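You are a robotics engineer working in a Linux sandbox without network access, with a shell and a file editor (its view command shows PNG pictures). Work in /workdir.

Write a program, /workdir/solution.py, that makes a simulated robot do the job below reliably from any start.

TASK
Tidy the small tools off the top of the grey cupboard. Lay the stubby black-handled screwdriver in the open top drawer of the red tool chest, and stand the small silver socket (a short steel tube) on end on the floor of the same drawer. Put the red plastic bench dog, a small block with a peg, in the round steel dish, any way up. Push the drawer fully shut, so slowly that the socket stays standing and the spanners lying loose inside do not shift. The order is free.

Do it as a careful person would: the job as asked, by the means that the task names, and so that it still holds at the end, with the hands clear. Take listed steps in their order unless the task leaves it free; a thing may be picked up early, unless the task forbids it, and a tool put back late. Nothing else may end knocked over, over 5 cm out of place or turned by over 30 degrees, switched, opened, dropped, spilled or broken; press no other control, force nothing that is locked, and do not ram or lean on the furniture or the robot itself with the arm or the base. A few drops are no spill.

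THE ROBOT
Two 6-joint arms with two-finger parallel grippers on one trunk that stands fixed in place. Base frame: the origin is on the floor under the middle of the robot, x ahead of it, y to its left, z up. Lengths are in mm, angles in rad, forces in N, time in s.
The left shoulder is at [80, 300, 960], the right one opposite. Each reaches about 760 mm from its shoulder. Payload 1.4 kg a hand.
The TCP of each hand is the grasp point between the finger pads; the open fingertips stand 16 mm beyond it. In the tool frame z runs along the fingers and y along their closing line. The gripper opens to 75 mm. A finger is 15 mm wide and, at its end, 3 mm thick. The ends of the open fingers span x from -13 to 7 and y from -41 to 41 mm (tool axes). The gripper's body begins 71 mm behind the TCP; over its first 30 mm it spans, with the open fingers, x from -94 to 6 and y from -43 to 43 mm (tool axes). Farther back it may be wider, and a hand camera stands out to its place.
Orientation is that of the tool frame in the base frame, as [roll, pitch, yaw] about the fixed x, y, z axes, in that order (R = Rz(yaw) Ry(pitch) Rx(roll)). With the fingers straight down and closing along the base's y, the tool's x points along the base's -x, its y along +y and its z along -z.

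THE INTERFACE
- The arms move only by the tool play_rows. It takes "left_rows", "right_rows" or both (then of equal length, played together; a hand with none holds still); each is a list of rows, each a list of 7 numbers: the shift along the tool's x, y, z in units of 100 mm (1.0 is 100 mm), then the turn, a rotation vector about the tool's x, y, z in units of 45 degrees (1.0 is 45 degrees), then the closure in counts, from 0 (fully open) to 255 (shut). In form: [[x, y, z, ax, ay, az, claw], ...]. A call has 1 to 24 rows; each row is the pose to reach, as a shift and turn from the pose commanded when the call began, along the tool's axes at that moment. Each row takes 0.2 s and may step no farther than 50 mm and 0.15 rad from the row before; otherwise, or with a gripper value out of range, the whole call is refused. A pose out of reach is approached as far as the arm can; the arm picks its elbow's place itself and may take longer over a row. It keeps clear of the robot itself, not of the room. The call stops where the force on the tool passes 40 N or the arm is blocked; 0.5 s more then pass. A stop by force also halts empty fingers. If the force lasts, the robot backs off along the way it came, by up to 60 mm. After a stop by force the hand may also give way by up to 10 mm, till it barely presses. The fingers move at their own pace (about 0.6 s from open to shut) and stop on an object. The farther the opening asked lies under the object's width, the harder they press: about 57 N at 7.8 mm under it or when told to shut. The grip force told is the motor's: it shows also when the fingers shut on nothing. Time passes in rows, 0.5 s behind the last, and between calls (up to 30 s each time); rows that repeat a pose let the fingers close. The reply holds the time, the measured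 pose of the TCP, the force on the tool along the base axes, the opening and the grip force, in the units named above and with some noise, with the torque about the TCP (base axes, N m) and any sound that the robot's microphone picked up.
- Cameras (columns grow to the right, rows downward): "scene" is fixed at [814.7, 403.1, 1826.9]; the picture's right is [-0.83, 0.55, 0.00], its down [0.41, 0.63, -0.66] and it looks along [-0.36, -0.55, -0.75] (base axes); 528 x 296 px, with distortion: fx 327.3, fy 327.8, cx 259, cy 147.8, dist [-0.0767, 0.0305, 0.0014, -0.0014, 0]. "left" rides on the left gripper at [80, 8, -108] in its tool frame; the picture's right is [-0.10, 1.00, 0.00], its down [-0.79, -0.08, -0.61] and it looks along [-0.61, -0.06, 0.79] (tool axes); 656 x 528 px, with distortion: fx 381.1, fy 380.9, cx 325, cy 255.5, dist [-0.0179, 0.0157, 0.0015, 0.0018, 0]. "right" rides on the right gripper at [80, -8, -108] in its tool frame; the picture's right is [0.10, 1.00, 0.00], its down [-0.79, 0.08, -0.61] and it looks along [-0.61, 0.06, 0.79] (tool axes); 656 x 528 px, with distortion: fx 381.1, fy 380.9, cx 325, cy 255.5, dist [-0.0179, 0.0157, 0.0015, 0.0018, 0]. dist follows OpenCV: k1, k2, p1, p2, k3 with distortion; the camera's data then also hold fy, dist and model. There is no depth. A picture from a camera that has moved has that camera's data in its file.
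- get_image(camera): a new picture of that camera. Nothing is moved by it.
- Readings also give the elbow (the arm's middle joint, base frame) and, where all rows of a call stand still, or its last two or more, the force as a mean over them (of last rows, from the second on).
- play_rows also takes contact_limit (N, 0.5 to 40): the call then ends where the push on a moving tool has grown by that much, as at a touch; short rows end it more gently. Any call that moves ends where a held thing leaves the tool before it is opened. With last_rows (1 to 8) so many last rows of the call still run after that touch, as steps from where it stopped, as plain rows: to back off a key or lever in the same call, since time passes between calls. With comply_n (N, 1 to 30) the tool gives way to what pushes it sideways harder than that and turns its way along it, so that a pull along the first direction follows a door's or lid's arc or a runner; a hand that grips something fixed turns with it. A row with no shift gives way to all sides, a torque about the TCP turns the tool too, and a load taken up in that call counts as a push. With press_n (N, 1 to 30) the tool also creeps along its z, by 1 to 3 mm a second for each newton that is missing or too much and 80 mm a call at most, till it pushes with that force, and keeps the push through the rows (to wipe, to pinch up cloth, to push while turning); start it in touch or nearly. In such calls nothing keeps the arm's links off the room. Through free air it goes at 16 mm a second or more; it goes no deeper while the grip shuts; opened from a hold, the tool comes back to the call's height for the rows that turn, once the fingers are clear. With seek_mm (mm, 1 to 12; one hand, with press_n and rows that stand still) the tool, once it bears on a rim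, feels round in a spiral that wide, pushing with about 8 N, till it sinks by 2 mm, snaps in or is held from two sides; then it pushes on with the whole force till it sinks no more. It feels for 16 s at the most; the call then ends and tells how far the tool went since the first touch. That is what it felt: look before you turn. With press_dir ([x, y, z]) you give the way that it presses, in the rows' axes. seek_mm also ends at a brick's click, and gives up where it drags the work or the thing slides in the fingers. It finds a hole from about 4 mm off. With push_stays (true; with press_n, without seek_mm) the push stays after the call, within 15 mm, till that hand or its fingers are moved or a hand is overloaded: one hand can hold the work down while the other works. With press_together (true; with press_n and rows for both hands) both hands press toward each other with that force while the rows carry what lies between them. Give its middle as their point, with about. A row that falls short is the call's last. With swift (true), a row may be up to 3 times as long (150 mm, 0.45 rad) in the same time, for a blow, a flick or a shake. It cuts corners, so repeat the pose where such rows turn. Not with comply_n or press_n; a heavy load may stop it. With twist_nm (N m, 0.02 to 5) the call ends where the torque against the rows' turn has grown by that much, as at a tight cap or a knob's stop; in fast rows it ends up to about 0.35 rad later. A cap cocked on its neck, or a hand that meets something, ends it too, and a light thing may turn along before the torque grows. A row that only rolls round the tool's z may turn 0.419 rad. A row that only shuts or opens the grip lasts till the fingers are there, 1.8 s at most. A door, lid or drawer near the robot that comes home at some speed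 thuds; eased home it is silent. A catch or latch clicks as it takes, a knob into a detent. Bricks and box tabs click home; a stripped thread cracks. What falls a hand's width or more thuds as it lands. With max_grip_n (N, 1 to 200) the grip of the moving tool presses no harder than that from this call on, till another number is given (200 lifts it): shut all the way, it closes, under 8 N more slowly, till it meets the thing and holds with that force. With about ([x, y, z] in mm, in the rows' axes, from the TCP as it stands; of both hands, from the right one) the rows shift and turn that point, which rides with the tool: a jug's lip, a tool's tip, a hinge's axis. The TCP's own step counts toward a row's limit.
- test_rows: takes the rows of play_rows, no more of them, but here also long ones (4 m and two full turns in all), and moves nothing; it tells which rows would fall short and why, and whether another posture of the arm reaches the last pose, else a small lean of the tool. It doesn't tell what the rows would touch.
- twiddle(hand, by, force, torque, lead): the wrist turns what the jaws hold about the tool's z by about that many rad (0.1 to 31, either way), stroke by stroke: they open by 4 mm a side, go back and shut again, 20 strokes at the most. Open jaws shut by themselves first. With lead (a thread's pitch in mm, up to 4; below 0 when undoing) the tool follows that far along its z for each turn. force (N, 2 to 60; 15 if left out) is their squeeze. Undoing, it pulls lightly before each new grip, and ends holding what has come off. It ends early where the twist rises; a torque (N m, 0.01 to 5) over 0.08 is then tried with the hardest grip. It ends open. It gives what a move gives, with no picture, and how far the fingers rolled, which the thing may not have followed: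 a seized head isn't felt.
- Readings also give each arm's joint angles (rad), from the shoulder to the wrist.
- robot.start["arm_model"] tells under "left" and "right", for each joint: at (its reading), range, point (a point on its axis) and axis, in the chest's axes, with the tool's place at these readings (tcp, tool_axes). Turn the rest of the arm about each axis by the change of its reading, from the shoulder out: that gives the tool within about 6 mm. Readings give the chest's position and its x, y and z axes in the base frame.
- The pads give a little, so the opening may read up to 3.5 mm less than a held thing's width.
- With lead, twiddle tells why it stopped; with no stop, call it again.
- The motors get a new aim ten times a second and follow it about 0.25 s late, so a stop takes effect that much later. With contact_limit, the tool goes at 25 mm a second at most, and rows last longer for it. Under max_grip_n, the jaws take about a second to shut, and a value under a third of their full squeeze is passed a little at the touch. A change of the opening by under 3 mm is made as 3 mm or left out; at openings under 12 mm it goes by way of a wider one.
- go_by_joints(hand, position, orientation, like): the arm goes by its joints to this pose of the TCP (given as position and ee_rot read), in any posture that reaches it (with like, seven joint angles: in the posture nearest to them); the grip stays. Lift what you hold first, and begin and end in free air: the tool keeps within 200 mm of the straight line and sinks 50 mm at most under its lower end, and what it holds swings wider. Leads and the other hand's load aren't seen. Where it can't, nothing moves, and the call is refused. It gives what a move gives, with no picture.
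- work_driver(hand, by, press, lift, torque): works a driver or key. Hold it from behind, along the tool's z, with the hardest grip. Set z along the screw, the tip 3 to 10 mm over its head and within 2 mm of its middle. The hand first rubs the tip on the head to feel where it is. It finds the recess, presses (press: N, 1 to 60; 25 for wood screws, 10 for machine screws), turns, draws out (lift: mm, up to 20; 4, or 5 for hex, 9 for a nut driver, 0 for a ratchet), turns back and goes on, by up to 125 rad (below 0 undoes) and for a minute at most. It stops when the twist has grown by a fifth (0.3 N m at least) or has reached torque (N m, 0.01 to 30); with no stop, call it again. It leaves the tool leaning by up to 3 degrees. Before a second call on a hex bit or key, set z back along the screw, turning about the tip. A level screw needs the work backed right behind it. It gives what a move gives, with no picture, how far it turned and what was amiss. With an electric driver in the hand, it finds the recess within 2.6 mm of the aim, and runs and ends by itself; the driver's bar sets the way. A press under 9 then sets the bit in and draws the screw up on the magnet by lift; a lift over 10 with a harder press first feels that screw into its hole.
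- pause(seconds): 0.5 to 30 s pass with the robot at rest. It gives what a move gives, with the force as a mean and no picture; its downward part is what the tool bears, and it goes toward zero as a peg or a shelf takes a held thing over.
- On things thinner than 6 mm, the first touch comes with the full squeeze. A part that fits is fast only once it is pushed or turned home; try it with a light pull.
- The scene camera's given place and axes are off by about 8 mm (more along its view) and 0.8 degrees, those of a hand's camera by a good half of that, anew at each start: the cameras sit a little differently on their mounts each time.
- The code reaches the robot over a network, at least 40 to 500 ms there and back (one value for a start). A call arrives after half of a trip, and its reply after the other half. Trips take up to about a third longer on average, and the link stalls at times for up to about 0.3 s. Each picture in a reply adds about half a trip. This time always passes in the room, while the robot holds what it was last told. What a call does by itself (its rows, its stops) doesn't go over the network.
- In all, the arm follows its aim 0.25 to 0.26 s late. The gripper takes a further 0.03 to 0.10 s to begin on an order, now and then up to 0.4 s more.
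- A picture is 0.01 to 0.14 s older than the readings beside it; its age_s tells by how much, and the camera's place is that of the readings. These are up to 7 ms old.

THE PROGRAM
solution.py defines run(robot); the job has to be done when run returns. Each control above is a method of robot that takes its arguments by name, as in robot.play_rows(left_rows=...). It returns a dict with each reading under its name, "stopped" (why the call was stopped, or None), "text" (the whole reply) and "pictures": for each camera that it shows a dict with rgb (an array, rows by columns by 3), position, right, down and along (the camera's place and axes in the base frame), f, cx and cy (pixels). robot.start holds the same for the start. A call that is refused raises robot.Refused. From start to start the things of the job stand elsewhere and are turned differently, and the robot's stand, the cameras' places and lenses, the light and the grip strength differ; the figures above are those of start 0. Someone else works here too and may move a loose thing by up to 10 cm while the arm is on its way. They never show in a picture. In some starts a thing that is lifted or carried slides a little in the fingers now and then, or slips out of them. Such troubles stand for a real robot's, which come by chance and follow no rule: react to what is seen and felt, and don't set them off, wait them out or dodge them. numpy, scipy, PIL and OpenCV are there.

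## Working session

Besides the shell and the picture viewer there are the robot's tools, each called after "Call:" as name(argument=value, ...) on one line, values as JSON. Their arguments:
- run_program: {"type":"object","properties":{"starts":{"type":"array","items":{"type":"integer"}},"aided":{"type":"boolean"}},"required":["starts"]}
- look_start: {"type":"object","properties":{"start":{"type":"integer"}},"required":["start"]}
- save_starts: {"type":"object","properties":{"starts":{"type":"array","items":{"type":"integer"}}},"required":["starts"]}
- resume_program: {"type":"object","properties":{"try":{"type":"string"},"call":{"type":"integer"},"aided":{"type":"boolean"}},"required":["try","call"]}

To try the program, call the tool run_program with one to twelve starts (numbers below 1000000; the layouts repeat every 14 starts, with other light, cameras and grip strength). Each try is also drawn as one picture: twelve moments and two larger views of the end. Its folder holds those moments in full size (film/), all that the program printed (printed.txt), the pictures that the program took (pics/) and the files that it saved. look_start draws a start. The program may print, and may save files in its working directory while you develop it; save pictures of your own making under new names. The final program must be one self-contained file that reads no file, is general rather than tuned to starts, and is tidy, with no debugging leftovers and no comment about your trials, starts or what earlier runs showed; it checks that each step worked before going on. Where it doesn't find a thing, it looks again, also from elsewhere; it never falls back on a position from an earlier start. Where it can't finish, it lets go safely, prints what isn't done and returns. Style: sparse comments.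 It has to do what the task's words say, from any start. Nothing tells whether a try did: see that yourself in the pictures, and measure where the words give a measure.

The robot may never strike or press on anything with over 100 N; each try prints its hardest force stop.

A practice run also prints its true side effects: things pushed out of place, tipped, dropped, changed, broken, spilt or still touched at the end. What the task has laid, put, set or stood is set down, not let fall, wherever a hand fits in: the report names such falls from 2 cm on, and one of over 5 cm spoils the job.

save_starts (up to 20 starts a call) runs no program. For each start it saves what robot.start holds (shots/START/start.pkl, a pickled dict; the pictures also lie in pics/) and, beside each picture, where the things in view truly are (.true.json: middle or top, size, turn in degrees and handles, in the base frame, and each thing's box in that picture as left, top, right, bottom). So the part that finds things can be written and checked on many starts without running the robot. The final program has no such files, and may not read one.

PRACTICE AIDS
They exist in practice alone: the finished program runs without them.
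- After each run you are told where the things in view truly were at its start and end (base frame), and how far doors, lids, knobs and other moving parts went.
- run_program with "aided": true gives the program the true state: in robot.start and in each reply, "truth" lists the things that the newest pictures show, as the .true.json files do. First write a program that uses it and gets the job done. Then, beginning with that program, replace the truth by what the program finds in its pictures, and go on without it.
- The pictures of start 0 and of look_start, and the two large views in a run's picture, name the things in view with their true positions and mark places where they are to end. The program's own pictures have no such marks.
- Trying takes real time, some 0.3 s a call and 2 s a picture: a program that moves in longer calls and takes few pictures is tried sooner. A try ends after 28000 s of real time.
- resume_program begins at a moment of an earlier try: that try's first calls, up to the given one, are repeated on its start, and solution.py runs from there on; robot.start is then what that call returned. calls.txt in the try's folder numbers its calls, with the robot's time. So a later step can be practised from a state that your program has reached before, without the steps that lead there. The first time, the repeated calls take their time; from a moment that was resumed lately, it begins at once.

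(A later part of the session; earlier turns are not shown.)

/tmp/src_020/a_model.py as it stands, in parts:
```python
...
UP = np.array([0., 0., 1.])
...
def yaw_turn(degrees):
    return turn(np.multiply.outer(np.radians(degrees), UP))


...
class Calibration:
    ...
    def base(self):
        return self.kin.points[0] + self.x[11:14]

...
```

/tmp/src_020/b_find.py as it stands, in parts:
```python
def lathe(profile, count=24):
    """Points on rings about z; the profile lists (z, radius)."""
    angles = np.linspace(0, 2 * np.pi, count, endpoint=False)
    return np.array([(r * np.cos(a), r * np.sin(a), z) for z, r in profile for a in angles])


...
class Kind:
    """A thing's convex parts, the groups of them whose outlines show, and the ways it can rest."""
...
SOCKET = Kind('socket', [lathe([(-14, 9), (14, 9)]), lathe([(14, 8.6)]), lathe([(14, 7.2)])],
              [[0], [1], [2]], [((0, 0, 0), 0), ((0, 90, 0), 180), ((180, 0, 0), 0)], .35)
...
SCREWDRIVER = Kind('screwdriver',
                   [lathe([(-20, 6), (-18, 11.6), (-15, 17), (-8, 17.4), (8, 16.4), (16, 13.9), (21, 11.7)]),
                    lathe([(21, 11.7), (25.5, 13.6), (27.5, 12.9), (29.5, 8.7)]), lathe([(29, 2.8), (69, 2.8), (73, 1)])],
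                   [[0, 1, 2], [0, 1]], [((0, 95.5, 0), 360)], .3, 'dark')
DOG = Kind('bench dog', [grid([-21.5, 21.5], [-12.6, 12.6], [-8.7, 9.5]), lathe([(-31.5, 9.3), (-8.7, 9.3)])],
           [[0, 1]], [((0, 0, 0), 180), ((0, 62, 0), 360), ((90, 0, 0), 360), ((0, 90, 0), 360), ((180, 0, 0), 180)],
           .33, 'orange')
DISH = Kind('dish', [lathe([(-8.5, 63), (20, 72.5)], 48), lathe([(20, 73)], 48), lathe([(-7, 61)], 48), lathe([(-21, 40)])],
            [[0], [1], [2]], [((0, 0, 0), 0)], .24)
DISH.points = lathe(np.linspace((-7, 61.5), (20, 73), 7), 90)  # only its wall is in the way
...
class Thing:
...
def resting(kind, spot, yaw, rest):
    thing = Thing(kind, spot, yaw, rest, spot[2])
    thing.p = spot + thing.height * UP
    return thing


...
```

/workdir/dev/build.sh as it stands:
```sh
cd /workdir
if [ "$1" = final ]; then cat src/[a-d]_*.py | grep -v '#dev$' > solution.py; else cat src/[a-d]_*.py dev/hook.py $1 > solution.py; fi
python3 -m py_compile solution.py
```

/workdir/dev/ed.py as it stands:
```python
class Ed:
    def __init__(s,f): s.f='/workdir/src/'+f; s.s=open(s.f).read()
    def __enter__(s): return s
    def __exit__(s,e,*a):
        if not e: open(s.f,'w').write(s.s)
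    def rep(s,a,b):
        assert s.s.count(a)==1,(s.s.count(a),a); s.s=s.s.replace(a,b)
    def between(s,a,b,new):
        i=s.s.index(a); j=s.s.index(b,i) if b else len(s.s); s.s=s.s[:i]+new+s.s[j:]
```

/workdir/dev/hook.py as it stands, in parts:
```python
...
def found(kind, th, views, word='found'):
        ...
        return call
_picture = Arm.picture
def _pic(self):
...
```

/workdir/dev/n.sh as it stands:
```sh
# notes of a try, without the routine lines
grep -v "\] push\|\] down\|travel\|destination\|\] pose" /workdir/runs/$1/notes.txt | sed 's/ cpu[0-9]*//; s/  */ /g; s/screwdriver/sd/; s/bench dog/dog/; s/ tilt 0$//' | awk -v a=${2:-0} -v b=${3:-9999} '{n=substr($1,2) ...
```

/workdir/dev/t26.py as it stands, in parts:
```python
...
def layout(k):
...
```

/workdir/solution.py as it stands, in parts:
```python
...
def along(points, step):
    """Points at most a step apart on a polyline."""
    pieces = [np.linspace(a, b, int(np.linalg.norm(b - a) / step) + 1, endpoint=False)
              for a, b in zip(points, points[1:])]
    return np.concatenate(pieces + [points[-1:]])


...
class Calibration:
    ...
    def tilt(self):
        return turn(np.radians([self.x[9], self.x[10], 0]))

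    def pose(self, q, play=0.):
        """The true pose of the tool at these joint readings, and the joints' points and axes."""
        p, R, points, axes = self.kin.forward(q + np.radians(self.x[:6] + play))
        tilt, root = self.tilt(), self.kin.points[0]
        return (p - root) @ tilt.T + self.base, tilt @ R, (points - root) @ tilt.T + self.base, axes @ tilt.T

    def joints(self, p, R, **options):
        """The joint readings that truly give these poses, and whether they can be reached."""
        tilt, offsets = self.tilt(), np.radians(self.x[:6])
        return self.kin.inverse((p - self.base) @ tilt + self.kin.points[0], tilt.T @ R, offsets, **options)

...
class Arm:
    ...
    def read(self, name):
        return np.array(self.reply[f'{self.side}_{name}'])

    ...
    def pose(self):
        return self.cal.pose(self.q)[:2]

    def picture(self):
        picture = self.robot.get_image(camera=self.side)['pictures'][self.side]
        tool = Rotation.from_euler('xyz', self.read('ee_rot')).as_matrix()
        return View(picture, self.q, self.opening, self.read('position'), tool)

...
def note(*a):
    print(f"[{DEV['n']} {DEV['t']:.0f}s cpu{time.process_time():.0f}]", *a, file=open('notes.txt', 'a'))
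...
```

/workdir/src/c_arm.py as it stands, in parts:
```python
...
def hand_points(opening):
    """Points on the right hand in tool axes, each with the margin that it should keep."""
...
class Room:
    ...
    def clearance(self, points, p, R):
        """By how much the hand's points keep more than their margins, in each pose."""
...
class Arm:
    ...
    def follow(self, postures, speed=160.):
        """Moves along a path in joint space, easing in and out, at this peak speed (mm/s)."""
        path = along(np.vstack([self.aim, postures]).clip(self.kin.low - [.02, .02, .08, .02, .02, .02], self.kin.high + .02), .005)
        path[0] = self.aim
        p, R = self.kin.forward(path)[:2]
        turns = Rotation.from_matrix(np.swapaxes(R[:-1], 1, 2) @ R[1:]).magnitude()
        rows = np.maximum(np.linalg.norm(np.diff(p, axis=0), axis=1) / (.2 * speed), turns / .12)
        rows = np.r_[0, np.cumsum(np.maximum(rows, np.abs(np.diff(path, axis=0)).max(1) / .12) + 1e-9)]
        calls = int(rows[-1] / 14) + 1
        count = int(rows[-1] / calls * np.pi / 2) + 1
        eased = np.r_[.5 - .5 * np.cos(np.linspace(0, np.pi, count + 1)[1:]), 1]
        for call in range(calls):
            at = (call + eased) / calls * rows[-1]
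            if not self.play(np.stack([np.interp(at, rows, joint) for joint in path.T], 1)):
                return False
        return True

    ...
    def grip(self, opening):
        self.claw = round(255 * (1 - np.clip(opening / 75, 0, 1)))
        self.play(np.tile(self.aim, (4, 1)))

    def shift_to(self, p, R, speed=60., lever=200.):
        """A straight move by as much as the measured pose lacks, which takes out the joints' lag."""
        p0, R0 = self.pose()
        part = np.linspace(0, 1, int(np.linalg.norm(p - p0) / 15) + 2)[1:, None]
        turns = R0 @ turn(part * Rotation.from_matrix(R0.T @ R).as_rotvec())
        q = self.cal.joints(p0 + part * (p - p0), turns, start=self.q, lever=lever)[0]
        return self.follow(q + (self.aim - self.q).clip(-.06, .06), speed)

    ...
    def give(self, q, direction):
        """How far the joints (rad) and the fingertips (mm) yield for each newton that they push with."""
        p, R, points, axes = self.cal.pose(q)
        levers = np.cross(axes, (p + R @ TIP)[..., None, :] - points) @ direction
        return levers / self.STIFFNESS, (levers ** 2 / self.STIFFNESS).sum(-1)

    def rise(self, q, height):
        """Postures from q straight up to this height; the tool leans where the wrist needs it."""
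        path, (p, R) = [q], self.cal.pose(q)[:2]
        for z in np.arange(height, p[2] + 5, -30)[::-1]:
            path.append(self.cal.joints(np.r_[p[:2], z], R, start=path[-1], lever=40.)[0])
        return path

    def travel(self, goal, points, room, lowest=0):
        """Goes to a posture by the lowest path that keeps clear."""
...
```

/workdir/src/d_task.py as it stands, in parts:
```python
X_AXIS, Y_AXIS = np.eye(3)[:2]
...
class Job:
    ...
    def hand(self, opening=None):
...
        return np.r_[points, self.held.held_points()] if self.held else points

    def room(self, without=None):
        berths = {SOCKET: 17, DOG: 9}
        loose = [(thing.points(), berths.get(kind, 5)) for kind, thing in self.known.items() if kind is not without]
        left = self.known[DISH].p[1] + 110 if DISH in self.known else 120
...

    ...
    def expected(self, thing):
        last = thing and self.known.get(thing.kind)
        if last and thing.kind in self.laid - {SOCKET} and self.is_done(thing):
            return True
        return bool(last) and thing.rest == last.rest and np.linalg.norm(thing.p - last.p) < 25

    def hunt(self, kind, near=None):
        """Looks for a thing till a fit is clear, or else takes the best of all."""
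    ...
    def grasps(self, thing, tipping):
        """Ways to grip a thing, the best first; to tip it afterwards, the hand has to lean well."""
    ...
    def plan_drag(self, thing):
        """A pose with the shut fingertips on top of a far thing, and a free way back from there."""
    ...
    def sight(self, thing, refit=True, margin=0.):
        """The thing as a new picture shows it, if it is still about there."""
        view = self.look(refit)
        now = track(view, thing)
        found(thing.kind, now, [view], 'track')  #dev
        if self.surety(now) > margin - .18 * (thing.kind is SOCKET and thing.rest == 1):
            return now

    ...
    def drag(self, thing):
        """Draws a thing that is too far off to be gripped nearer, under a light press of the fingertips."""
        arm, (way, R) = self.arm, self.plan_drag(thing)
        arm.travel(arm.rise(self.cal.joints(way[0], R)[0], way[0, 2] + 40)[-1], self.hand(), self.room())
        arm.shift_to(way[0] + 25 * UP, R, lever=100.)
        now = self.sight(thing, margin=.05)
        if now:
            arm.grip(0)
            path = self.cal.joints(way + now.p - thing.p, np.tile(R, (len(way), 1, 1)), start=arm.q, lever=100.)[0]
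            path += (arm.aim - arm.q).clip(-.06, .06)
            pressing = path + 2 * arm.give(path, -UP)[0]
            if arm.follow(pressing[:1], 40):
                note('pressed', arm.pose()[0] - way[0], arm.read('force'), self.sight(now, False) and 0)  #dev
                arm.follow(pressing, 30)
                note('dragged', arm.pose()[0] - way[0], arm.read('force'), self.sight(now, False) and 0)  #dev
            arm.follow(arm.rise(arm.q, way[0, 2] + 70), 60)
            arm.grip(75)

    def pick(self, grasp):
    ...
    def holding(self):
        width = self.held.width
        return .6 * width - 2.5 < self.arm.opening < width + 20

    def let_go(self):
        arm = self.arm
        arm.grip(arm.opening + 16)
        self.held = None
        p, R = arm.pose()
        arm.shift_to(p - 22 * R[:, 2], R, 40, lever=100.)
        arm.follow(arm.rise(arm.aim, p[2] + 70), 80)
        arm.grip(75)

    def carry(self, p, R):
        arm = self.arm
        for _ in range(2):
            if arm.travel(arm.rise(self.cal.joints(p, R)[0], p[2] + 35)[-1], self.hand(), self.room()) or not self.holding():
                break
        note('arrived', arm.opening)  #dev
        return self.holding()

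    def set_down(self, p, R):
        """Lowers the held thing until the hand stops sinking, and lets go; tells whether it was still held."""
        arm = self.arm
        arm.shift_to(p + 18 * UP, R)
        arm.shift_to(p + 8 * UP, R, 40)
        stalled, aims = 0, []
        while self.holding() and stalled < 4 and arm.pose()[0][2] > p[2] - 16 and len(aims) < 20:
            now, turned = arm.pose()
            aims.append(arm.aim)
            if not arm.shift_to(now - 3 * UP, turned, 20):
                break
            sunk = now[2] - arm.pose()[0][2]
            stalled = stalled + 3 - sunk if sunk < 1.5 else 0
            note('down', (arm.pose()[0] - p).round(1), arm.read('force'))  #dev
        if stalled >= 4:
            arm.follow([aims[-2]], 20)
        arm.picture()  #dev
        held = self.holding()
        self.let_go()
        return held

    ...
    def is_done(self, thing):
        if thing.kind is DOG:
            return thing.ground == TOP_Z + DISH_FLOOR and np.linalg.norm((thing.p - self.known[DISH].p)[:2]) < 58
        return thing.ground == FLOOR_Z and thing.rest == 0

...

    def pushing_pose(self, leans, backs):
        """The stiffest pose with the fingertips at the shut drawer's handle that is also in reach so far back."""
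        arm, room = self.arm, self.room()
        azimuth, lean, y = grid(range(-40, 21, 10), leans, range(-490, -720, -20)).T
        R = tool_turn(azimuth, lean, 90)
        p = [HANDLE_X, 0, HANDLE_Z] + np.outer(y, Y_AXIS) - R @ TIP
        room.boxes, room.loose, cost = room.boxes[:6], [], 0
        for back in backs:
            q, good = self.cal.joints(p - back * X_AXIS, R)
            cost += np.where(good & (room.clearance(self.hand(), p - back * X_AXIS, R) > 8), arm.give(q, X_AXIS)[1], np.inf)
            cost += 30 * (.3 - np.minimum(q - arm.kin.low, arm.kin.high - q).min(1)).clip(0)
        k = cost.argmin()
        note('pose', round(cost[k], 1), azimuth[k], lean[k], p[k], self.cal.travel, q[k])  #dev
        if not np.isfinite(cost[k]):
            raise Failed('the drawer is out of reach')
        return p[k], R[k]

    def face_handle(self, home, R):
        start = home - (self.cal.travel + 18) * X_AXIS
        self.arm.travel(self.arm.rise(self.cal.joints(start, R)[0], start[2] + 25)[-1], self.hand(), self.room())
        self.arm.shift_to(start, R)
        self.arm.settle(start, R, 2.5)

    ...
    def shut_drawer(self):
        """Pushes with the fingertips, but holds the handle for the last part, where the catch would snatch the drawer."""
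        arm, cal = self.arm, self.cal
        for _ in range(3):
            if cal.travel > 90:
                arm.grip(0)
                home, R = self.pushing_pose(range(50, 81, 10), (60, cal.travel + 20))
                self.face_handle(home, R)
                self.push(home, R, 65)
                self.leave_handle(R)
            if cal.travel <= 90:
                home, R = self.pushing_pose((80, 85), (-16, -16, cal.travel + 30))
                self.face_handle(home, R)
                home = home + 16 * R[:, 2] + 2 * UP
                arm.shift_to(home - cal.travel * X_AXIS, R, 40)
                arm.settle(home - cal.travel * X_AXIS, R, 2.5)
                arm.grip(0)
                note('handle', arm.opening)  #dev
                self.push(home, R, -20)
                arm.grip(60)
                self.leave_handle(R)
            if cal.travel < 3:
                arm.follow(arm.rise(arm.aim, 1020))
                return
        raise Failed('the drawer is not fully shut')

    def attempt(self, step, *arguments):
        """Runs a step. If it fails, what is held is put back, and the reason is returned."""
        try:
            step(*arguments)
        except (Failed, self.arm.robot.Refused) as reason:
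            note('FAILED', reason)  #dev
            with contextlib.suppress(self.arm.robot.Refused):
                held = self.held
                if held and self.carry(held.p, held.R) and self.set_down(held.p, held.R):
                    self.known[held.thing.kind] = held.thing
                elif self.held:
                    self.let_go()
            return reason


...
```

```bash
cd /workdir && for s in 6 13; do sh dev/n.sh 022_start$s 17 999 110 | grep -v "found" | grep -A4 "drag " | grep -v "^--"; done | sed 's/ yaw.*err/ err/'
```

```text
[18 42s] drag sd 597 0.0 45.0 0.0 12.0 50
[21 48s] track sd 0.56 [ 641.4 -239.3 917.7] err [-1.1 -1.2 -0.8]
[24 52s] track sd 0.47 [ 641.8 -241.9 916.1] err [-4.7 -1.8 -4.3] tilt 14
[24 52s] pressed [ 3.08 1.26 -0.03] [3.9 0.9 2.6] 0
[27 59s] track sd 0.48 [ 638.8 -231.4 915.5] err [-5.6 -6.2 -3. ]
[33 70s] drag dog 746 10.0 63.0 -90.0 8.0 0
[37 80s] track dog 0.52 [ 759.9 -110.1 935.7] err [1.9 5.9 3.7] tilt 5
[40 85s] track dog 0.51 [ 762.8 -112.1 933.1] err [5.8 3.9 1.1] tilt 4
[40 85s] pressed [ 0.99 -0.82 3.02] [-2.7 -1.5 2. ] 0
[43 92s] track dog 0.18 [ 752.8 -106.1 927.1] err [10.8 13.9 -0.9] tilt 60
[53 115s] drag dog 725 10.0 63.0 -90.0 12.0 -25
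[57 125s] track dog 0.49 [ 738.6 -121.1 926.4] err [3. 3.7 3.2] tilt 57
[60 130s] track dog 0.52 [ 738.5 -123.7 923. ] err [4. 1.2 0.8] tilt 60
[60 130s] pressed [-1.52 3.11 -0.53] [-6.3 -2.4 1.4] 0
[63 137s] track dog 0.22 [ 729.2 -115. 918. ] err [25.6 -3.1 -0.1] tilt 90
[18 44s] drag sd 666 10.0 45.0 -90.0 12.0 0
[22 52s] track sd 0.40 [ 677.7 -257.2 920. ] err [ 5.9 -0.4 0.5]
[25 57s] track sd 0.37 [ 678.9 -259.2 920. ] err [ 5.1 -3.3 -1.5] tilt 7
[25 57s] pressed [3.5 0.79 2.09] [-4.7 -0.7 2.5] 0
[28 63s] track sd 0.22 [ 671.5 -250. 916.6] err [ 6.7 4.9 -1.9] tilt 22
[35 78s] drag dog 647 0.0 45.0 90.0 12.0 0
[38 86s] track dog 0.59 [ 622.4 -128.7 934.1] err [ 8.4 -2.7 2.1] tilt 2
[41 90s] track dog 0.31 [ 627.1 -125.5 934.8] err [10.1 -1.5 1.8] tilt 12
[41 90s] pressed [4.96 0.76 4.7 ] [5.7 3.3 3.9] None
[44 97s] track dog 0.10 [ 624.7 -135.6 944.5] err [29.7 2.4 16.5] tilt 60
[54 118s] drag dog 609 0.0 45.0 0.0 12.0 0
[57 122s] track dog 0.59 [ 586.4 -142.4 924.7] err [-0.3 0.6 2.5] tilt 60
[60 127s] track dog 0.59 [ 586.8 -142.2 924.2] err [0.2 0.8 2. ] tilt 60
[60 127s] pressed [3.99 2.58 2.71] [6.5 1.5 4.3] 0
[63 134s] track dog 0.33 [ 582.8 -143.8 911.7] err [ 22.1 11.2 -13.5] tilt 180
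```

```bash
cd /workdir && python3 - <<'E'
import sys; sys.path.insert(0,'dev')
from ed import Ed
with Ed('d_task.py') as e:
    e.rep('''        arm.shift_to(way[0] + 25 * UP, R, lever=100.)
        now = self.sight(thing, margin=.05)
        if now:
            arm.grip(0)
''','''        arm.shift_to(way[0] + 25 * UP, R, lever=100.)
        now = self.sight(thing, margin=.05)
        if now:
''')
    e.rep('''        arm, (way, R) = self.arm, self.plan_drag(thing)
''','''        arm, (way, R) = self.arm, self.plan_drag(thing)
        arm.grip(0)
''')
    e.rep('''            arm.follow(arm.rise(arm.q, way[0, 2] + 70), 60)
            arm.grip(75)
''','''        arm.follow(arm.rise(arm.q, way[0, 2] + 80), 60)
        arm.grip(75)
''')
E
sh dev/build.sh dev/onlydog.py; tail -3 runs/022_start6/calls.txt; cat > dev/t28.py <<'E'
from t26 import *
job=layout(6); job.known={DISH:Thing(DISH,np.array([610,160,921.]))}
u=yaw_turn(12)[:,0]
cases=[(SCREWDRIVER,0,y) for y in (0,30,60,90,120,150,180)]+[(DOG,r,y) for r in (0,1,2) for y in (0,45,90,180)]
for kind,rest,yaw in cases[int(sys.argv[1])::2]:
    lo,hi=640,800
    for _ in range(4):
        r=(lo+hi)/2; g=job.grasps(resting(kind,np.r_[job.cal.base[:2],900]+r*u,12+yaw,rest),False)
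        if g: lo=r; c=g[0]
        else: hi=r
    print(kind.name[:3],rest,yaw,lo,(round(c.cost),c.width) if lo>640 else '',end=' | ')
E
cd dev; export OMP_NUM_THREADS=1 OPENBLAS_NUM_THREADS=1; python3 t28.py 0 > /tmp/a & python3 t28.py 1 > /tmp/b; wait; cat /tmp/a /tmp/b
```

```text
69 152.1 s get_image
70 154.9 s play_rows
71 155.1 s get_image
scr 0 0 710.0 (13, 34.3) | scr 0 60 720.0 (16, 5.6) | scr 0 120 760.0 (15, 5.6) | scr 0 180 740.0 (11, 5.6) | ben 0 45 750.0 (22, 27) | ben 0 180 750.0 (18, 27) | ben 1 45 740.0 (17, 27) | ben 1 180 730.0 (16, 27) | ben 2 45 690.0 (13, 43) | ben 2 180 690.0 (9, 41) | scr 0 30 710.0 (13, 34.3) | scr 0 90 740.0 (15, 5.6) | scr 0 150 760.0 (17, 5.6) | ben 0 0 750.0 (18, 27) | ben 0 90 730.0 (16, 43) | ben 1 0 740.0 (16, 27) | ben 1 90 690.0 (13, 41) | ben 2 0 690.0 (9, 41) | ben 2 90 710.0 (8, 18.6) | 
```

Call:
resume_program(try="022_start6", call=70, aided=true)

```text
start 6: the program ran to its end; ended at 323 s after 70 calls; force stops 0; side effects: none; picture: runs/023_start6/film.png
truly, at the start (base frame, mm): thirteen millimetre socket middle [582.0, -147.0, 914.0], turned 15.0 degrees; top tool chest drawer inside top [459.0, -700.0, 852.0], turned -90.0 degrees; stubby screwdriver middle [646.0, -163.0, 916.0], turned 83.0 degrees; bench dog middle [756.0, -67.0, 920.0], turned -156.0 degrees; steel parts dish middle [659.0, 75.0, 921.0], turned 93.0 degrees; top tool chest drawer middle [369.0, -700.0, 872.0], slid to 250.0 (shut 0.0, open 375.0); ten millimetre spanner middle [329.0, -499.0, 855.0], turned -5.0 degrees; measuring jug middle [688.0, 290.0, 972.0], turned -120.0 degrees; twelve millimetre spanner middle [409.0, -650.0, 856.0], turned -179.0 degrees; left cupboard door middle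 [507.0, 245.0, 470.0], turned to 0.0 degrees (shut 0.0, open 105.0); fourteen millimetre spanner middle [409.0, -735.0, 856.0], turned -180.0 degrees; motor oil bottle middle [828.0, 350.0, 1011.0], turned -90.0 degrees
truly, at the end (base frame, mm): thirteen millimetre socket middle [580.0, -150.0, 914.0], turned 19.0 degrees; top tool chest drawer inside top [459.0, -700.0, 852.0], turned -90.0 degrees; stubby screwdriver middle [648.0, -151.0, 916.0], turned 93.0 degrees; bench dog middle [663.0, 82.0, 927.0], turned 111.0 degrees; steel parts dish middle [645.0, 74.0, 921.0], turned 100.0 degrees; top tool chest drawer middle [369.0, -700.0, 872.0], slid to 250.0 (shut 0.0, open 375.0); ten millimetre spanner middle [329.0, -499.0, 855.0], turned -5.0 degrees; measuring jug middle [688.0, 290.0, 972.0], turned -120.0 degrees; funnel middle [870.0, 100.0, 962.0], turned 180.0 degrees; bottom left parts cabinet drawer middle [863.0, 56.0, 1229.0], slid to 0.0 (shut 0.0, open 125.0); bottom second parts cabinet drawer middle [863.0, -41.0, 1229.0], slid to 0.0 (shut 0.0, open 125.0); bottom third parts cabinet drawer middle [863.0, -138.0, 1229.0], slid to 0.0 (shut 0.0, open 125.0); third left parts cabinet drawer middle [863.0, 56.0, 1302.0], slid to 0.0 (shut 0.0, open 125.0); third second parts cabinet drawer middle [863.0, -41.0, 1302.0], slid to 0.0 (shut 0.0, open 125.0); motor oil bottle middle [828.0, 350.0, 1011.0], turned -90.0 degrees; left cupboard door middle [507.0, 245.0, 470.0], turned to 0.0 degrees (shut 0.0, open 105.0)
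truly, parts that move: top tool chest drawer slides from 0 (shut) to 375 (open) mm: 250 at the start, 250 to 250 on the way, 250 at the end; left cupboard door turns from 0 (shut) to 105 (open) degrees: 0 at the start, 0 to 0 on the way, 0 at the end; bottom right parts cabinet drawer slides from 0 (shut) to 125 (open) mm: 0 at the start, 0 to 0 on the way, 0 at the end; bottom third parts cabinet drawer slides from 0 (shut) to 125 (open) mm: 0 at the start, 0 to 0 on the way, 0 at the end; bottom second parts cabinet drawer slides from 0 (shut) to 125 (open) mm: 0 at the start, 0 to 0 on the way, 0 at the end; third right parts cabinet drawer slides from 0 (shut) to 125 (open) mm: 0 at the start, 0 to 0 on the way, 0 at the end; third third parts cabinet drawer slides from 0 (shut) to 125 (open) mm: 0 at the start, 0 to 0 on the way, 0 at the end; third second parts cabinet drawer slides from 0 (shut) to 125 (open) mm: 0 at the start, 0 to 0 on the way, 0 at the end
None
```

```bash
cd /workdir && sh dev/n.sh 023_start6 17 999 125 | grep -v miss; grep "destination\|down" runs/023_start6/notes.txt | sed 's/  */ /g' | tail -9 | cut -c1-110
```

```text
[17 182s] found dish 0.46 [652.3 18.7 924.4] yaw 0 rest 0 err [-6.7 -6.3 3.4]
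[17 182s] found dog 0.24 [ 670.8 -138. 930.8] yaw 146 rest 0 err [-41.2 -31. 6.8] tilt 90
[17 182s] found sd 0.63 [ 645.6 -227.5 917.1] yaw 93 rest 0 err [-3.8 -1.1 -1.4]
[17 182s] found socket 0.66 [ 578.2 -200.7 914.2] yaw 0 rest 0 err [-1.8 -0.7 0.2]
[21 206s] found dog 0.66 [ 709.5 -116.4 913.3] yaw 336 rest 2 err [2. 0.6 0.3] tilt 90
[23 212s] found dog 0.67 [ 713.3 -116.4 914. ] yaw 337 rest 2 err [5.6 0.7 1. ] tilt 90
[23 212s] drag dog 699 10.0 54.0 -90.0 12.0 -25
[28 230s] track dog 0.61 [ 712.3 -112.6 919.7] yaw 337 rest 2 err [4.6 4.5 6.7] tilt 90
[30 233s] track dog 0.56 [ 712.4 -112.9 920.7] yaw 337 rest 2 err [3.7 2.2 7.7] tilt 81
[30 233s] pressed [-1.47 5.48 9.61] [-3.3 -1.6 2.6] 0
[33 240s] track dog 0.22 [ 711.8 -106.7 936.4] yaw 337 rest 2 err [ 38.1 -13.6 19.4] tilt 61
[33 240s] dragged [-94.98 12.15 -17.44] [ 5.6 2.3 -1. ] None
[38 252s] found dog 0.59 [680. -92.5 923.9] yaw 255 rest 1 err [ 4.5 -0.1 1.7] tilt 61
[42 258s] found dog 0.55 [674.7 -93.6 923.6] yaw 255 rest 1 err [-0.8 -1.3 1.5] tilt 61
[42 258s] grasp dog True 9.1 27 57 [-0.61 -0.5 -0.61] [6.17 5.15 8.44] skew -14
[44 287s] track dog 0.58 [676.2 -91.4 926.3] yaw 255 rest 1 err [0.7 1. 4.2] tilt 61
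[47 291s] track dog 0.57 [677. -91.2 925.7] yaw 255 rest 1 err [1.5 1.2 3.5] tilt 61
[49 292s] track dog 0.52 [676.9 -90.3 925.9] yaw 255 rest 1 err [1.4 2.1 3.7] tilt 61
[51 294s] track dog 0.47 [677.1 -90.6 927.5] yaw 255 rest 1 err [1.7 1.8 5.4] tilt 61
[53 296s] track dog 0.49 [676.4 -91.3 930.8] yaw 255 rest 1 err [0.9 1.1 8.6] tilt 61
[54 298s] gripped 27.1
[55 300s] lifted 27.1 [-1.05 0.65 25.63]
[56 304s] arrived 27.1
[57 304s] track dish 0.29 [654.6 23.3 929.9] yaw 0 rest 0 err [-4.4 -2.7 8.9]
[70 323s] found dog 0.54 [645.5 21.8 928.4] yaw 308 rest 2 err [-8.8 -3.5 1.4] tilt 90
[70 323s] end
[42 258s cpu57] destination True 5.67 [676.26 2.74 915. ] 595 -12 [-0.75 -0.49 -0.45]
[55 300s cpu59] destination True 5.89 [668.26 10.74 915. ] 595 -12 [-0.75 -0.49 -0.45]
[60 308s cpu59] down [ 4.2 1. 10.5] [6.2 3.6 1.8]
[61 310s cpu59] down [5.2 0.3 9.3] [-1.9 -1.2 0.8]
[62 311s cpu59] down [5. 0.2 8.9] [6.5 3.7 2.9]
```

```bash
cd /workdir && python3 - <<'E'
import sys; sys.path.insert(0,'dev')
from ed import Ed
with Ed('d_task.py') as e:
    e.rep('''            if arm.follow(pressing[:1], 40):
                note('pressed', arm.pose()[0] - way[0], arm.read('force'), self.sight(now, False) and 0)  #dev
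                arm.follow(pressing, 30)
                note('dragged', arm.pose()[0] - way[0], arm.read('force'), self.sight(now, False) and 0)  #dev
''','''            if arm.follow(pressing[:1], 40):
                arm.follow(pressing, 30)
''')
    e.rep("        arm.picture()  #dev\n","")
    e.rep("except (Failed, self.arm.robot.Refused) as reason:","except Exception as reason:")
    e.rep("note('FAILED', reason)  #dev","note('FAILED', reason, '' if isinstance(reason, Failed) else traceback.format_exc())  #dev")
E
sh dev/build.sh final; wc solution.py; awk 'length>120{print FILENAME":"FNR": "length}' solution.py | tr '\n' ' '; python3 -m pyflakes solution.py 2>&1 | head; sed -n '/^X_AXIS/,/    # Handling/p' solution.py
```

```text
 1300  8267 66036 solution.py
solution.py:385: 122 solution.py:390: 124 solution.py:672: 132 solution.py:959: 122 solution.py:1128: 125 solution.py:1213: 124 solution.py:1251: 122 
python3.13: No module named pyflakes
X_AXIS, Y_AXIS = np.eye(3)[:2]
HOVER, FAR = 45., 600.
SURVEY = [(-15, 320, 1075, 18, 0), (5, 345, 1100, 23, 0), (28, 360, 1130, 29, 0), (-42, 300, 1055, 13, 0),
          (-55, 230, 1060, 25, -30)]
SURVEY_MORE = [(-25, 290, 1045, 11, -25), (-62, 280, 1030, 6, 25), (-5, 400, 1110, 30, 20), (15, 300, 1080, 18, -20)]


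def grip_sites(thing):
    """Where to grip: point, axis, whether to close across it (else along), width, most skew, most tilt, cost."""
    if thing.kind is SOCKET:
        sides = [((0, 0, z), UP, True, 18, 1, 0, 0) for z in ((8,), (-5, 5), (-8,))[thing.rest]]
        return sides + [((0, 0, 0), UP, False, 28, 1, 0, 1)] * (thing.rest == 1)
    if thing.kind is SCREWDRIVER:
        return [((0, 0, -3), UP, True, 34.3, 31, 30, 0), ((0, 0, 50), UP, True, 5.6, 1, 60, 4)]
    return ([((x, 0, z), Y_AXIS, False, 27, 40, 30, abs(x) / 12 + z / 8) for x in (-16, -9, 0, 9, 16) for z in (0, 5)]
            + [((0, y, z), X_AXIS, False, 43, 22, 15, .7 + abs(y) / 8 + z / 8) for y in (-7, 0, 7) for z in (0, 5)]
            + [((0, 0, -22), UP, True, 18.6, 1, 15, 2), ((0, 0, -11), UP, False, 41, 20, 15, 2)] * (thing.rest > 0))


class Grasp:
    def __init__(self, thing, p, R, width, gap, cost):
        self.thing, self.p, self.R, self.width, self.gap, self.cost = thing, p, R, width, gap, cost

    def following(self, thing):
        """The same grasp on the same thing, found a little elsewhere."""
        return Grasp(thing, self.p + thing.p - self.thing.p, self.R, self.width, self.gap, self.cost)

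    def held_points(self):
        points = (self.thing.points()[::3] - self.p) @ self.R
        return np.c_[points, np.zeros(len(points))]


class Job:
    def __init__(self, robot):
        self.arm = Arm(robot, 'right')
        self.cal = self.arm.cal
        self.known, self.laid, self.floor, self.held = {}, set(), None, None

    # Looking

    def hand(self, opening=None):
        points = hand_points(self.arm.opening if opening is None else opening)
        return np.r_[points, self.held.held_points()] if self.held else points

    def room(self, without=None):
        berths = {SOCKET: 17, DOG: 9}
        loose = [(thing.points(), berths.get(kind, 5)) for kind, thing in self.known.items() if kind is not without]
        left = self.known[DISH].p[1] + 110 if DISH in self.known else 120
        return Room(self.cal, loose + ([(self.floor.points, 5)] if self.floor else []), left)

    def look(self, refit=True):
        view = self.arm.picture()
        self.cal.register(view, refit)
        if self.floor:
            self.floor.hide(view)
        return view

    def survey_views(self, poses):
        arm, views = self.arm, []
        for azimuth, radius, z, lean, roll in poses:
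            p = np.r_[arm.kin.points[0, :2], z] + radius * yaw_turn(azimuth)[:, 0]
            arm.follow([arm.kin.inverse(p, tool_turn(azimuth, lean, roll), 0)[0]], 220)
            arm.reset_aim()
            views.append(arm.picture())
        return views

    def survey(self):
        self.arm.follow(self.arm.rise(self.arm.aim, 1020))
        views = self.survey_views(SURVEY)
        if not self.cal.locate(views):
            views += self.survey_views(SURVEY_MORE)
            if not self.cal.locate(views):
                raise Failed('the furniture was not recognised')
        self.lens = views[0].mount_p, views[0].mount_R @ unit(np.array([0, -.36, 1]))
        self.floor = Floor(views[3:] + [self.look_at(self.drawer_spot(y), 330) for y in (170, 60)], self.cal.travel)
        for kind in (DISH, DOG, SCREWDRIVER, SOCKET):
            thing = self.find(kind, views[:3], self.cells(kind, top_only=True), rests=1)
            if self.surety(thing) > 0:
                self.known[kind] = thing
        for kind in (DISH, DOG, SOCKET):
                self.attempt(self.hunt, kind)

    def look_at(self, target, distance=300., side=0., axis=None):
        """Takes a picture of a place from steeply above, or else along an axis; side turns the viewpoint."""
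        toward = np.degrees(np.arctan2(*(target - self.cal.base)[1::-1]))
        swings = range(-30, 31, 15) if axis is None else range(-90, 91, 15)
        swing, lean, roll, far = grid(swings, range(-8, 56, 4), [-25, 0, 25], [0, 40, 80, 140, 200]).T
        R = tool_turn(toward + swing, lean, roll)
        p = target - (R @ (self.lens[0] + np.outer(distance + far, self.lens[1]))[..., None])[..., 0]
        if axis is None:
            cost = np.abs(swing - side) / 15 + np.abs(lean - 8) / 15
        else:
            cost = np.abs(swing) / 60 + 12 * (1 - np.abs(R @ self.lens[1] @ axis))
        points = self.hand() + [0, 0, 0, 15]
        for _, _, q in self.arm.choose(p, R, cost + np.abs(roll) / 25 + far / 80, points, self.room()):
            self.arm.travel(q, self.hand(), self.room(), 1000)
        return self.look()

    def drawer_spot(self, inward):
        return np.array([(INSIDE_X - self.cal.travel + CHEST_X) / 2 + 20, DRAWER_Y[1] - inward, FLOOR_Z])

    def cells(self, kind, top_only=False):
        """Points on everything that a thing may rest on."""
        cells = cells_in((TOP_X[0], 900), (TOP_Y[0], 280), TOP_Z)
        if kind is not DISH and DISH in self.known:
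            dish = self.known[DISH].p * [1, 1, 0]
            cells = cells[np.linalg.norm((cells - dish)[:, :2], axis=1) > 62]
            if not top_only:
                cells = np.r_[cells, cells_in((-55, 55), (-55, 55), TOP_Z + DISH_FLOOR) + dish]
        if kind is DISH or top_only:
            return cells
        return np.r_[cells, cells_in((INSIDE_X - self.cal.travel, CHEST_X + 20), NEAR_HALF, FLOOR_Z),
                     cells_in((CHEST_X, 700), (-700, CHEST_Y[1]), CHEST_Z)]

    def cells_near(self, kind, p, radius):
        cells = self.cells(kind)
        return cells[np.linalg.norm((cells - p)[:, :2], axis=1) < radius + 22]

    def surety(self, thing):
        """By how much a fit is better than chance; black shows only faintly on the drawer's mat."""
        if not thing:
            return -1
        faint = thing.kind is SCREWDRIVER and thing.ground == FLOOR_Z and self.floor.room_at(thing.p) > 10
        return thing.score - thing.kind.enough + .13 * faint

    def find(self, kind, views, cells, rests=None):
        for other in self.known.values():
            if other.kind not in (kind, DISH):
                cells = cells[np.linalg.norm((cells - other.p)[:, :2], axis=1) > 15]
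        thing = search(views, kind, cells, rests or (2 if kind is SOCKET else None))
        return thing

    def candidates(self, kind, near):
        """The best fits where a thing was last seen, round a place near it, and then everywhere."""
        last = self.known.get(kind)
        if last:
            thing = self.find(kind, [self.look_at(last.p, 260)], self.cells_near(kind, last.p, 20))
            if self.expected(thing):
                yield thing
        places = [*grid([600], [-270, -120, 30, 170], [TOP_Z]), *grid([770], [-250, -50], [TOP_Z])]
        if kind is not DISH:
            places += [self.drawer_spot(70), self.drawer_spot(210), np.array([570, -520, CHEST_Z])]
        for place in [near] + sorted(places, key=lambda p: np.linalg.norm(p - near)):
            views = [self.look_at(place, *viewpoint) for viewpoint in ((280, -25), (400, 25))]
            yield self.find(kind, views, self.cells_near(kind, place, 135))

    def expected(self, thing):
        last = thing and self.known.get(thing.kind)
        if last and thing.kind in self.laid - {SOCKET} and self.is_done(thing):
            return True
        return bool(last) and thing.rest == last.rest and np.linalg.norm(thing.p - last.p) < 25

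    def hunt(self, kind, near=None):
        """Looks for a thing till a fit is clear, or else takes the best of all."""
        if near is None:
            near = self.known[kind].p if kind in self.known else np.array([600, -200, TOP_Z])
        best = None
        for thing in self.candidates(kind, near):
            best = max(best, thing, key=self.surety)
            if self.surety(best) > (.02 if self.expected(best) else .09):
                break
        if self.surety(best) <= 0:
            raise Failed(f'the {kind.name} was not found')
        if kind is SOCKET and (best.rest or not self.expected(best)):
            best = right_way_round(self.look_at(best.p, 190, axis=best.R[:, 2]), best)
        self.known[kind] = best
        return best

    # Planning

    def grasps(self, thing, tipping):
        """Ways to grip a thing, the best first; to tip it afterwards, the hand has to lean well."""
        heading, tilt, lean = grid(range(0, 360, 15), np.arange(-60, 61, 7.5), range(-36, 73, 3)).T
        turns = yaw_turn(thing.yaw + heading) @ turn(np.outer(np.radians(tilt), X_AXIS)) @ tool_turn(0, lean)
        room, grasps = self.room(thing.kind), []
        sites = grip_sites(thing)
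        best_lean, span = (52, 8) if tipping else (15, 30)
        for width in {site[3] for site in sites}:
            p, R, cost = [], [], []
            for point, axis, across, _, most_skew, most_tilt, extra in (s for s in sites if s[3] == width):
                skew = np.degrees(np.arccos(np.abs(turns[:, :, 1] @ thing.R @ axis).clip(0, 1)))
                skew = 90 - skew if across else skew
                k = (skew < most_skew + np.abs(tilt) / 8) & (np.abs(tilt) <= most_tilt)
                awkward = (skew[k] / 16) ** 2 + (tilt[k] / (most_tilt + 1)) ** 2 * 2 + ((lean[k] - best_lean) / span) ** 2
                for depth in (0, 2, 5, 8, 11):
                    p.append(thing.p + thing.R @ point - depth * turns[k, :, 2])
                    R.append(turns[k])
                    cost.append(extra + awkward + (depth / 5) ** 2)
            p, R, cost = map(np.concatenate, (p, R, cost))
            for gap, extra in ((min(74, width + 30), 0), (width + 14, .7)):
                chosen = self.arm.choose(p, R, cost + extra, hand_points(gap), room, (0, HOVER), 40)
                grasps += [Grasp(thing, p[i], R[i], width, gap, total) for total, i, _ in chosen]
        return sorted(grasps, key=lambda grasp: grasp.cost)

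    def destination(self, grasp, final):
        """The cost of setting a thing down, the tool's pose there and the thing as it will lie.

        If not final, the place is one on the cupboard from which it can be gripped better."""
        thing, kind = grasp.thing, grasp.thing.kind
        rest, tips = thing.rest, {0: 0}
        if not final:
            spots = grid(range(550, 650, 16), range(-270, 0, 18), [TOP_Z])
            if kind is SOCKET and rest == 2:
                rest, tips = 1, {sign * tip: (90 - tip) / 15 for sign in (-1, 1) for tip in (60, 75)}
        elif kind is DOG:
            spots = grid(*[range(-32, 33, 8)] * 2, [0]) + np.r_[self.known[DISH].p[:2], TOP_Z + DISH_FLOOR]
            tips = {0: 0, -12: .5, 12: .5, -24: 1.5, 24: 1.5}
        else:
            xs = np.arange(INSIDE_X - self.cal.travel + 30, CHEST_X - 20, 12)
            spots = grid(xs, np.arange(*NEAR_HALF, 12), [FLOOR_Z])
            if thing.rest:
                rest, tips = 0, {sign * (90 - less): less / 4 for sign in (-1, 1) for less in (0, 6, 12)}
        i, j = grid(range(len(spots)), range(36)).astype(int).T
        others = [cKDTree(other.points()) for other in self.known.values()
                  if other.kind is not kind and not (final and other.kind is DISH)]
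        outward = (spots - self.cal.base)[i, :2]
        p, R, cost = [], [], []
        for tip, extra in tips.items():
            turns = yaw_turn(np.arange(36) * 10.) @ turn(np.radians(tip) * unit(grasp.R[:, 1] * [1, 1, 0]))
            shape = (thing.points() - thing.p) @ np.swapaxes(turns, 1, 2)
            footprint = shape[j, ::5] + spots[i, None] - shape[..., 2].min() * UP
            length = (turns @ (yaw_turn(thing.yaw)[:, 0] if kind is DOG else thing.R[:, 2]))[j]
            if not final:
                room = footprint[..., 0].min(1) - TOP_X[0]
                away = (length[:, :2] * unit(outward)).sum(1)
                wish = np.linalg.norm(outward, axis=1) / 30 + (6 + 6 * away if kind is SOCKET else 8 - 8 * away ** 2)
            elif kind is DOG:
                room, wish = 61 - np.linalg.norm(footprint[..., :2] - self.known[DISH].p[:2], axis=2).max(1), 0
            else:
                room = np.minimum(self.floor.room_at(footprint), CHEST_X - footprint[..., 0]).min(1)
                # Lying along the drawer's way, the screwdriver cannot roll as it moves.
                wish = length[:, 1] ** 2 / 2 if kind is SCREWDRIVER else np.where(length[:, 2] > .9, 0, np.inf)
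            for tree in others:
                k = room > 5
                room[k] = np.minimum(room[k], .6 * tree.query(footprint[k], distance_upper_bound=70)[0].min(1) - 4)
            cost.append(np.where(room > 5, ((36 - room).clip(0) / 12) ** 2 + extra + wish, np.inf))
            p.append(spots[i] + (turns @ (grasp.p - thing.p))[j] - shape[..., 2].min() * UP)
            R.append((turns @ grasp.R)[j])
        p, R, cost = map(np.concatenate, (p, R, cost))
        hand = hand_points(grasp.width + 14)
        for total, k, _ in self.arm.choose(p, R, cost, hand, self.room(kind), (0, 20)):
            spot, yaw = spots[i[k % len(i)]], thing.yaw + 10. * j[k % len(i)]
            return total, p[k], R[k], resting(kind, spot, yaw, rest)
        return np.inf, None, None, None

    def plan(self, thing):
        """The best grasp from which the thing can be set down in its place, or else nearer to the robot."""
        socket = thing.kind is SOCKET
        for final in (True, False)[socket and thing.rest == 2:]:
            tried, best = [], (np.inf, None)
            for grasp in self.grasps(thing, socket and thing.rest == (1 if final else 2)):
                if len(tried) == 8 or grasp.cost + (1 if final else 17) > best[0]:
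                    break
                manner = np.r_[grasp.R[2], grasp.width, socket * thing.R[:, 2] @ grasp.R]
                if all(np.linalg.norm(manner - other) > .1 for other in tried):
                    best = min(best, (grasp.cost + self.destination(grasp, final)[0], grasp), key=lambda pair: pair[0])
                    tried.append(manner)
            if best[1]:
                return best[1]

    def plan_drag(self, thing):
        """A pose with the shut fingertips on top of a far thing, and a free way back from there."""
        room, hand, points = self.room(thing.kind), hand_points(0), thing.points()
        crest = points[points[:, 2] > points[:, 2].max() - 3].mean(0)
        outward = (crest - self.cal.base)[:2]
        toward = np.degrees(np.arctan2(*outward[::-1]))
        swing, lean, roll, beyond = grid([-10, 0, 10], range(45, 82, 3), range(-90, 91, 30), (0, 4, 8, 12)).T
        R = tool_turn(toward + swing, lean, roll)
        p = crest + np.outer(beyond, yaw_turn(toward)[:, 0]) - R @ TIP
        chosen = self.arm.choose(p, R, lean / 20 + (12 - beyond) / 4, hand, room, count=20)
        for side, (_, k, _) in itertools.product((0, -25, 25, -50, 50), chosen):
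            way = np.outer(np.arange(0, -91, -10), yaw_turn(toward + side)[:, 0])
            upper = (points[points[:, 2] > thing.ground + 8] - p[k]) @ R[k]
            both = np.r_[hand, np.c_[upper, np.zeros(len(upper))]]
            if np.linalg.norm(outward) > FAR and room.clearance(both, p[k] + way, R[k]).min() > -3:
                return p[k] + way, R[k]
        raise Failed(f'the {thing.kind.name} is out of reach')

    # Handling
```

```bash
cd /workdir && python3 - <<'E'
import sys; sys.path.insert(0,'dev')
from ed import Ed
with Ed('d_task.py') as e:
    e.rep('''        thing = search(views, kind, cells, rests or (2 if kind is SOCKET else None))
        found(kind, thing, views)  #dev
        return thing
''','''        return search(views, kind, cells, rests or (2 if kind is SOCKET else None))
''')
    e.rep('''    def hand(self, opening=None):
        points = hand_points(self.arm.opening if opening is None else opening)
''','''    def hand(self):
        points = hand_points(self.arm.opening)
''')
    e.between("    def expected(self","    def hunt(",'''    def expected(self, thing):
        """Whether a thing is where it was last seen or put; in its place it may have rolled or fallen over."""
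        if not thing or thing.kind not in self.known:
            return False
        last = self.known[thing.kind]
        if thing.kind in self.laid - {SOCKET} and self.is_done(thing):
            return np.linalg.norm(thing.p - last.p) < 45
        return thing.rest == last.rest and np.linalg.norm(thing.p - last.p) < 25

''')
    e.rep('''        return thing.score - thing.kind.enough + .13 * faint
''','''        return thing.score - thing.kind.enough + .13 * (faint and (SCREWDRIVER not in self.laid or self.expected(thing)))
'''.replace("        return thing.score - thing.kind.enough + .13 * (faint and (SCREWDRIVER not in self.laid or self.expected(thing)))",
"        likely = thing.kind not in self.laid or self.expected(thing)\n        return thing.score - thing.kind.enough + .13 * (faint and likely)"))
    e.rep('''                awkward = (skew[k] / 16) ** 2 + (tilt[k] / (most_tilt + 1)) ** 2 * 2 + ((lean[k] - best_lean) / span) ** 2
''','''                awkward = ((skew / 16) ** 2 + 2 * (tilt / (most_tilt + 1)) ** 2 + ((lean - best_lean) / span) ** 2)[k]
''')
    e.rep('''            if arm.travel(arm.rise(self.cal.joints(p, R)[0], p[2] + 35)[-1], self.hand(), self.room()) or not self.holding():
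''','''            if self.go_over(p, R, 35) or not self.holding():
''')
    e.rep('''        arm = self.arm
        for _ in range(2):
            if self.go_over''','''        for _ in range(2):
            if self.go_over''')
    e.rep("note('arrived', arm.opening)","note('arrived', self.arm.opening)")
    e.rep("        arm.travel(arm.rise(self.cal.joints(way[0], R)[0], way[0, 2] + 40)[-1], self.hand(), self.room())\n","        self.go_over(way[0], R, 40)\n")
    e.rep("        self.arm.travel(self.arm.rise(self.cal.joints(start, R)[0], start[2] + 25)[-1], self.hand(), self.room())\n","        self.go_over(start, R, 25)\n")
    e.rep('''    # Handling

''','''    # Handling

    def go_over(self, p, R, height):
        goal = self.arm.rise(self.cal.joints(p, R)[0], p[2] + height)[-1]
        return self.arm.travel(goal, self.hand(), self.room())

''')
    e.rep('''            cost += np.where(good & (room.clearance(self.hand(), p - back * X_AXIS, R) > 8), arm.give(q, X_AXIS)[1], np.inf)
''','''            good &= room.clearance(self.hand(), p - back * X_AXIS, R) > 8
            cost += np.where(good, arm.give(q, X_AXIS)[1], np.inf)
''')
    e.rep('"""Pushes with the fingertips, but holds the handle for the last part, where the catch would snatch the drawer."""','"""Pushes with the fingertips, but holds the handle for the last part, lest the catch snatch the drawer."""')
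    e.rep('''SURVEY = [(-15''','''# Hand poses about the shoulder: azimuth, radius, height, lean, roll
SURVEY = [(-15''')
    e.rep("    def pushing_pose(self","    # The drawer\n\n    def pushing_pose(self")
with Ed('c_arm.py') as e:
    e.rep('''        path = along(np.vstack([self.aim, postures]).clip(self.kin.low - [.02, .02, .08, .02, .02, .02], self.kin.high + .02), .005)
''','''        low, high = self.kin.low - [.02, .02, .08, .02, .02, .02], self.kin.high + .02
        path = along(np.vstack([self.aim, postures]).clip(low, high), .005)
''')
with Ed('b_find.py') as e:
    e.rep('''lathe([(21, 11.7), (25.5, 13.6), (27.5, 12.9), (29.5, 8.7)]), lathe([(29''','''lathe([(21, 11.7), (25.5, 13.6), (27.5, 12.9), (29.5, 8.7)]),
                    lathe([(29''')
    e.rep('''DISH = Kind('dish', [lathe([(-8.5, 63), (20, 72.5)], 48), lathe([(20, 73)], 48), lathe([(-7, 61)], 48), lathe([(-21, 40)])],
            [[0], [1], [2]], [((0, 0, 0), 0)], .24)''','''DISH = Kind('dish', [lathe([(-8.5, 63), (20, 72.5)], 48), lathe([(20, 73)], 48), lathe([(-7, 61)], 48),
                     lathe([(-21, 40)])], [[0], [1], [2]], [((0, 0, 0), 0)], .24)''')
s=open('dev/hook.py').read()
s=s.replace("_picture = Arm.picture","""_search = search
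def search(views, kind, cells, rests):
    th = _search(views, kind, cells, rests); found(kind, th, views); return th
_picture = Arm.picture""")
open('dev/hook.py','w').write(s)
E
sh dev/build.sh final; awk 'length>120{print FILENAME":"FNR": "length}' solution.py; python3 - <<'E'
import re,collections,ast
s=open('/workdir/solution.py').read(); t=ast.parse(s)
c=collections.Counter(re.findall(r'[A-Za-z_]\w*',s))
names={n.name for n in ast.walk(t) if isinstance(n,(ast.FunctionDef,ast.ClassDef))}|{n.id for n in ast.walk(t) if isinstance(n,ast.Name) and isinstance(n.ctx,ast.Store)}|{n.attr for n in ast.walk(t) if isinstance(n,ast.Attribute) and isinstance(n.ctx,ast.Store)}
print('once:',[n for n in names if c[n]==1])
for f in ast.walk(t):
    if isinstance(f,ast.FunctionDef):
        st={n.id for n in ast.walk(f) if isinstance(n,ast.Name) and isinstance(n.ctx,ast.Store)}|{a.arg for a in f.args.args}; ld={n.id for n in ast.walk(f) if isinstance(n,ast.Name) and isinstance(n.ctx,ast.Load)}
        if st-ld-{'_','self'}: print(f.name,st-ld-{'_'})
at={n.attr for n in ast.walk(t) if isinstance(n,ast.Attribute) and isinstance(n.ctx,ast.Store)}-{n.attr for n in ast.walk(t) if isinstance(n,ast.Attribute) and isinstance(n.ctx,ast.Load)}
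print('attrs',at)
E
grep -n "note(\|seen(\|found(" solution.py
```

```text
once: []
attrs {'tool_p', 'tool_R', 'matched'}
```

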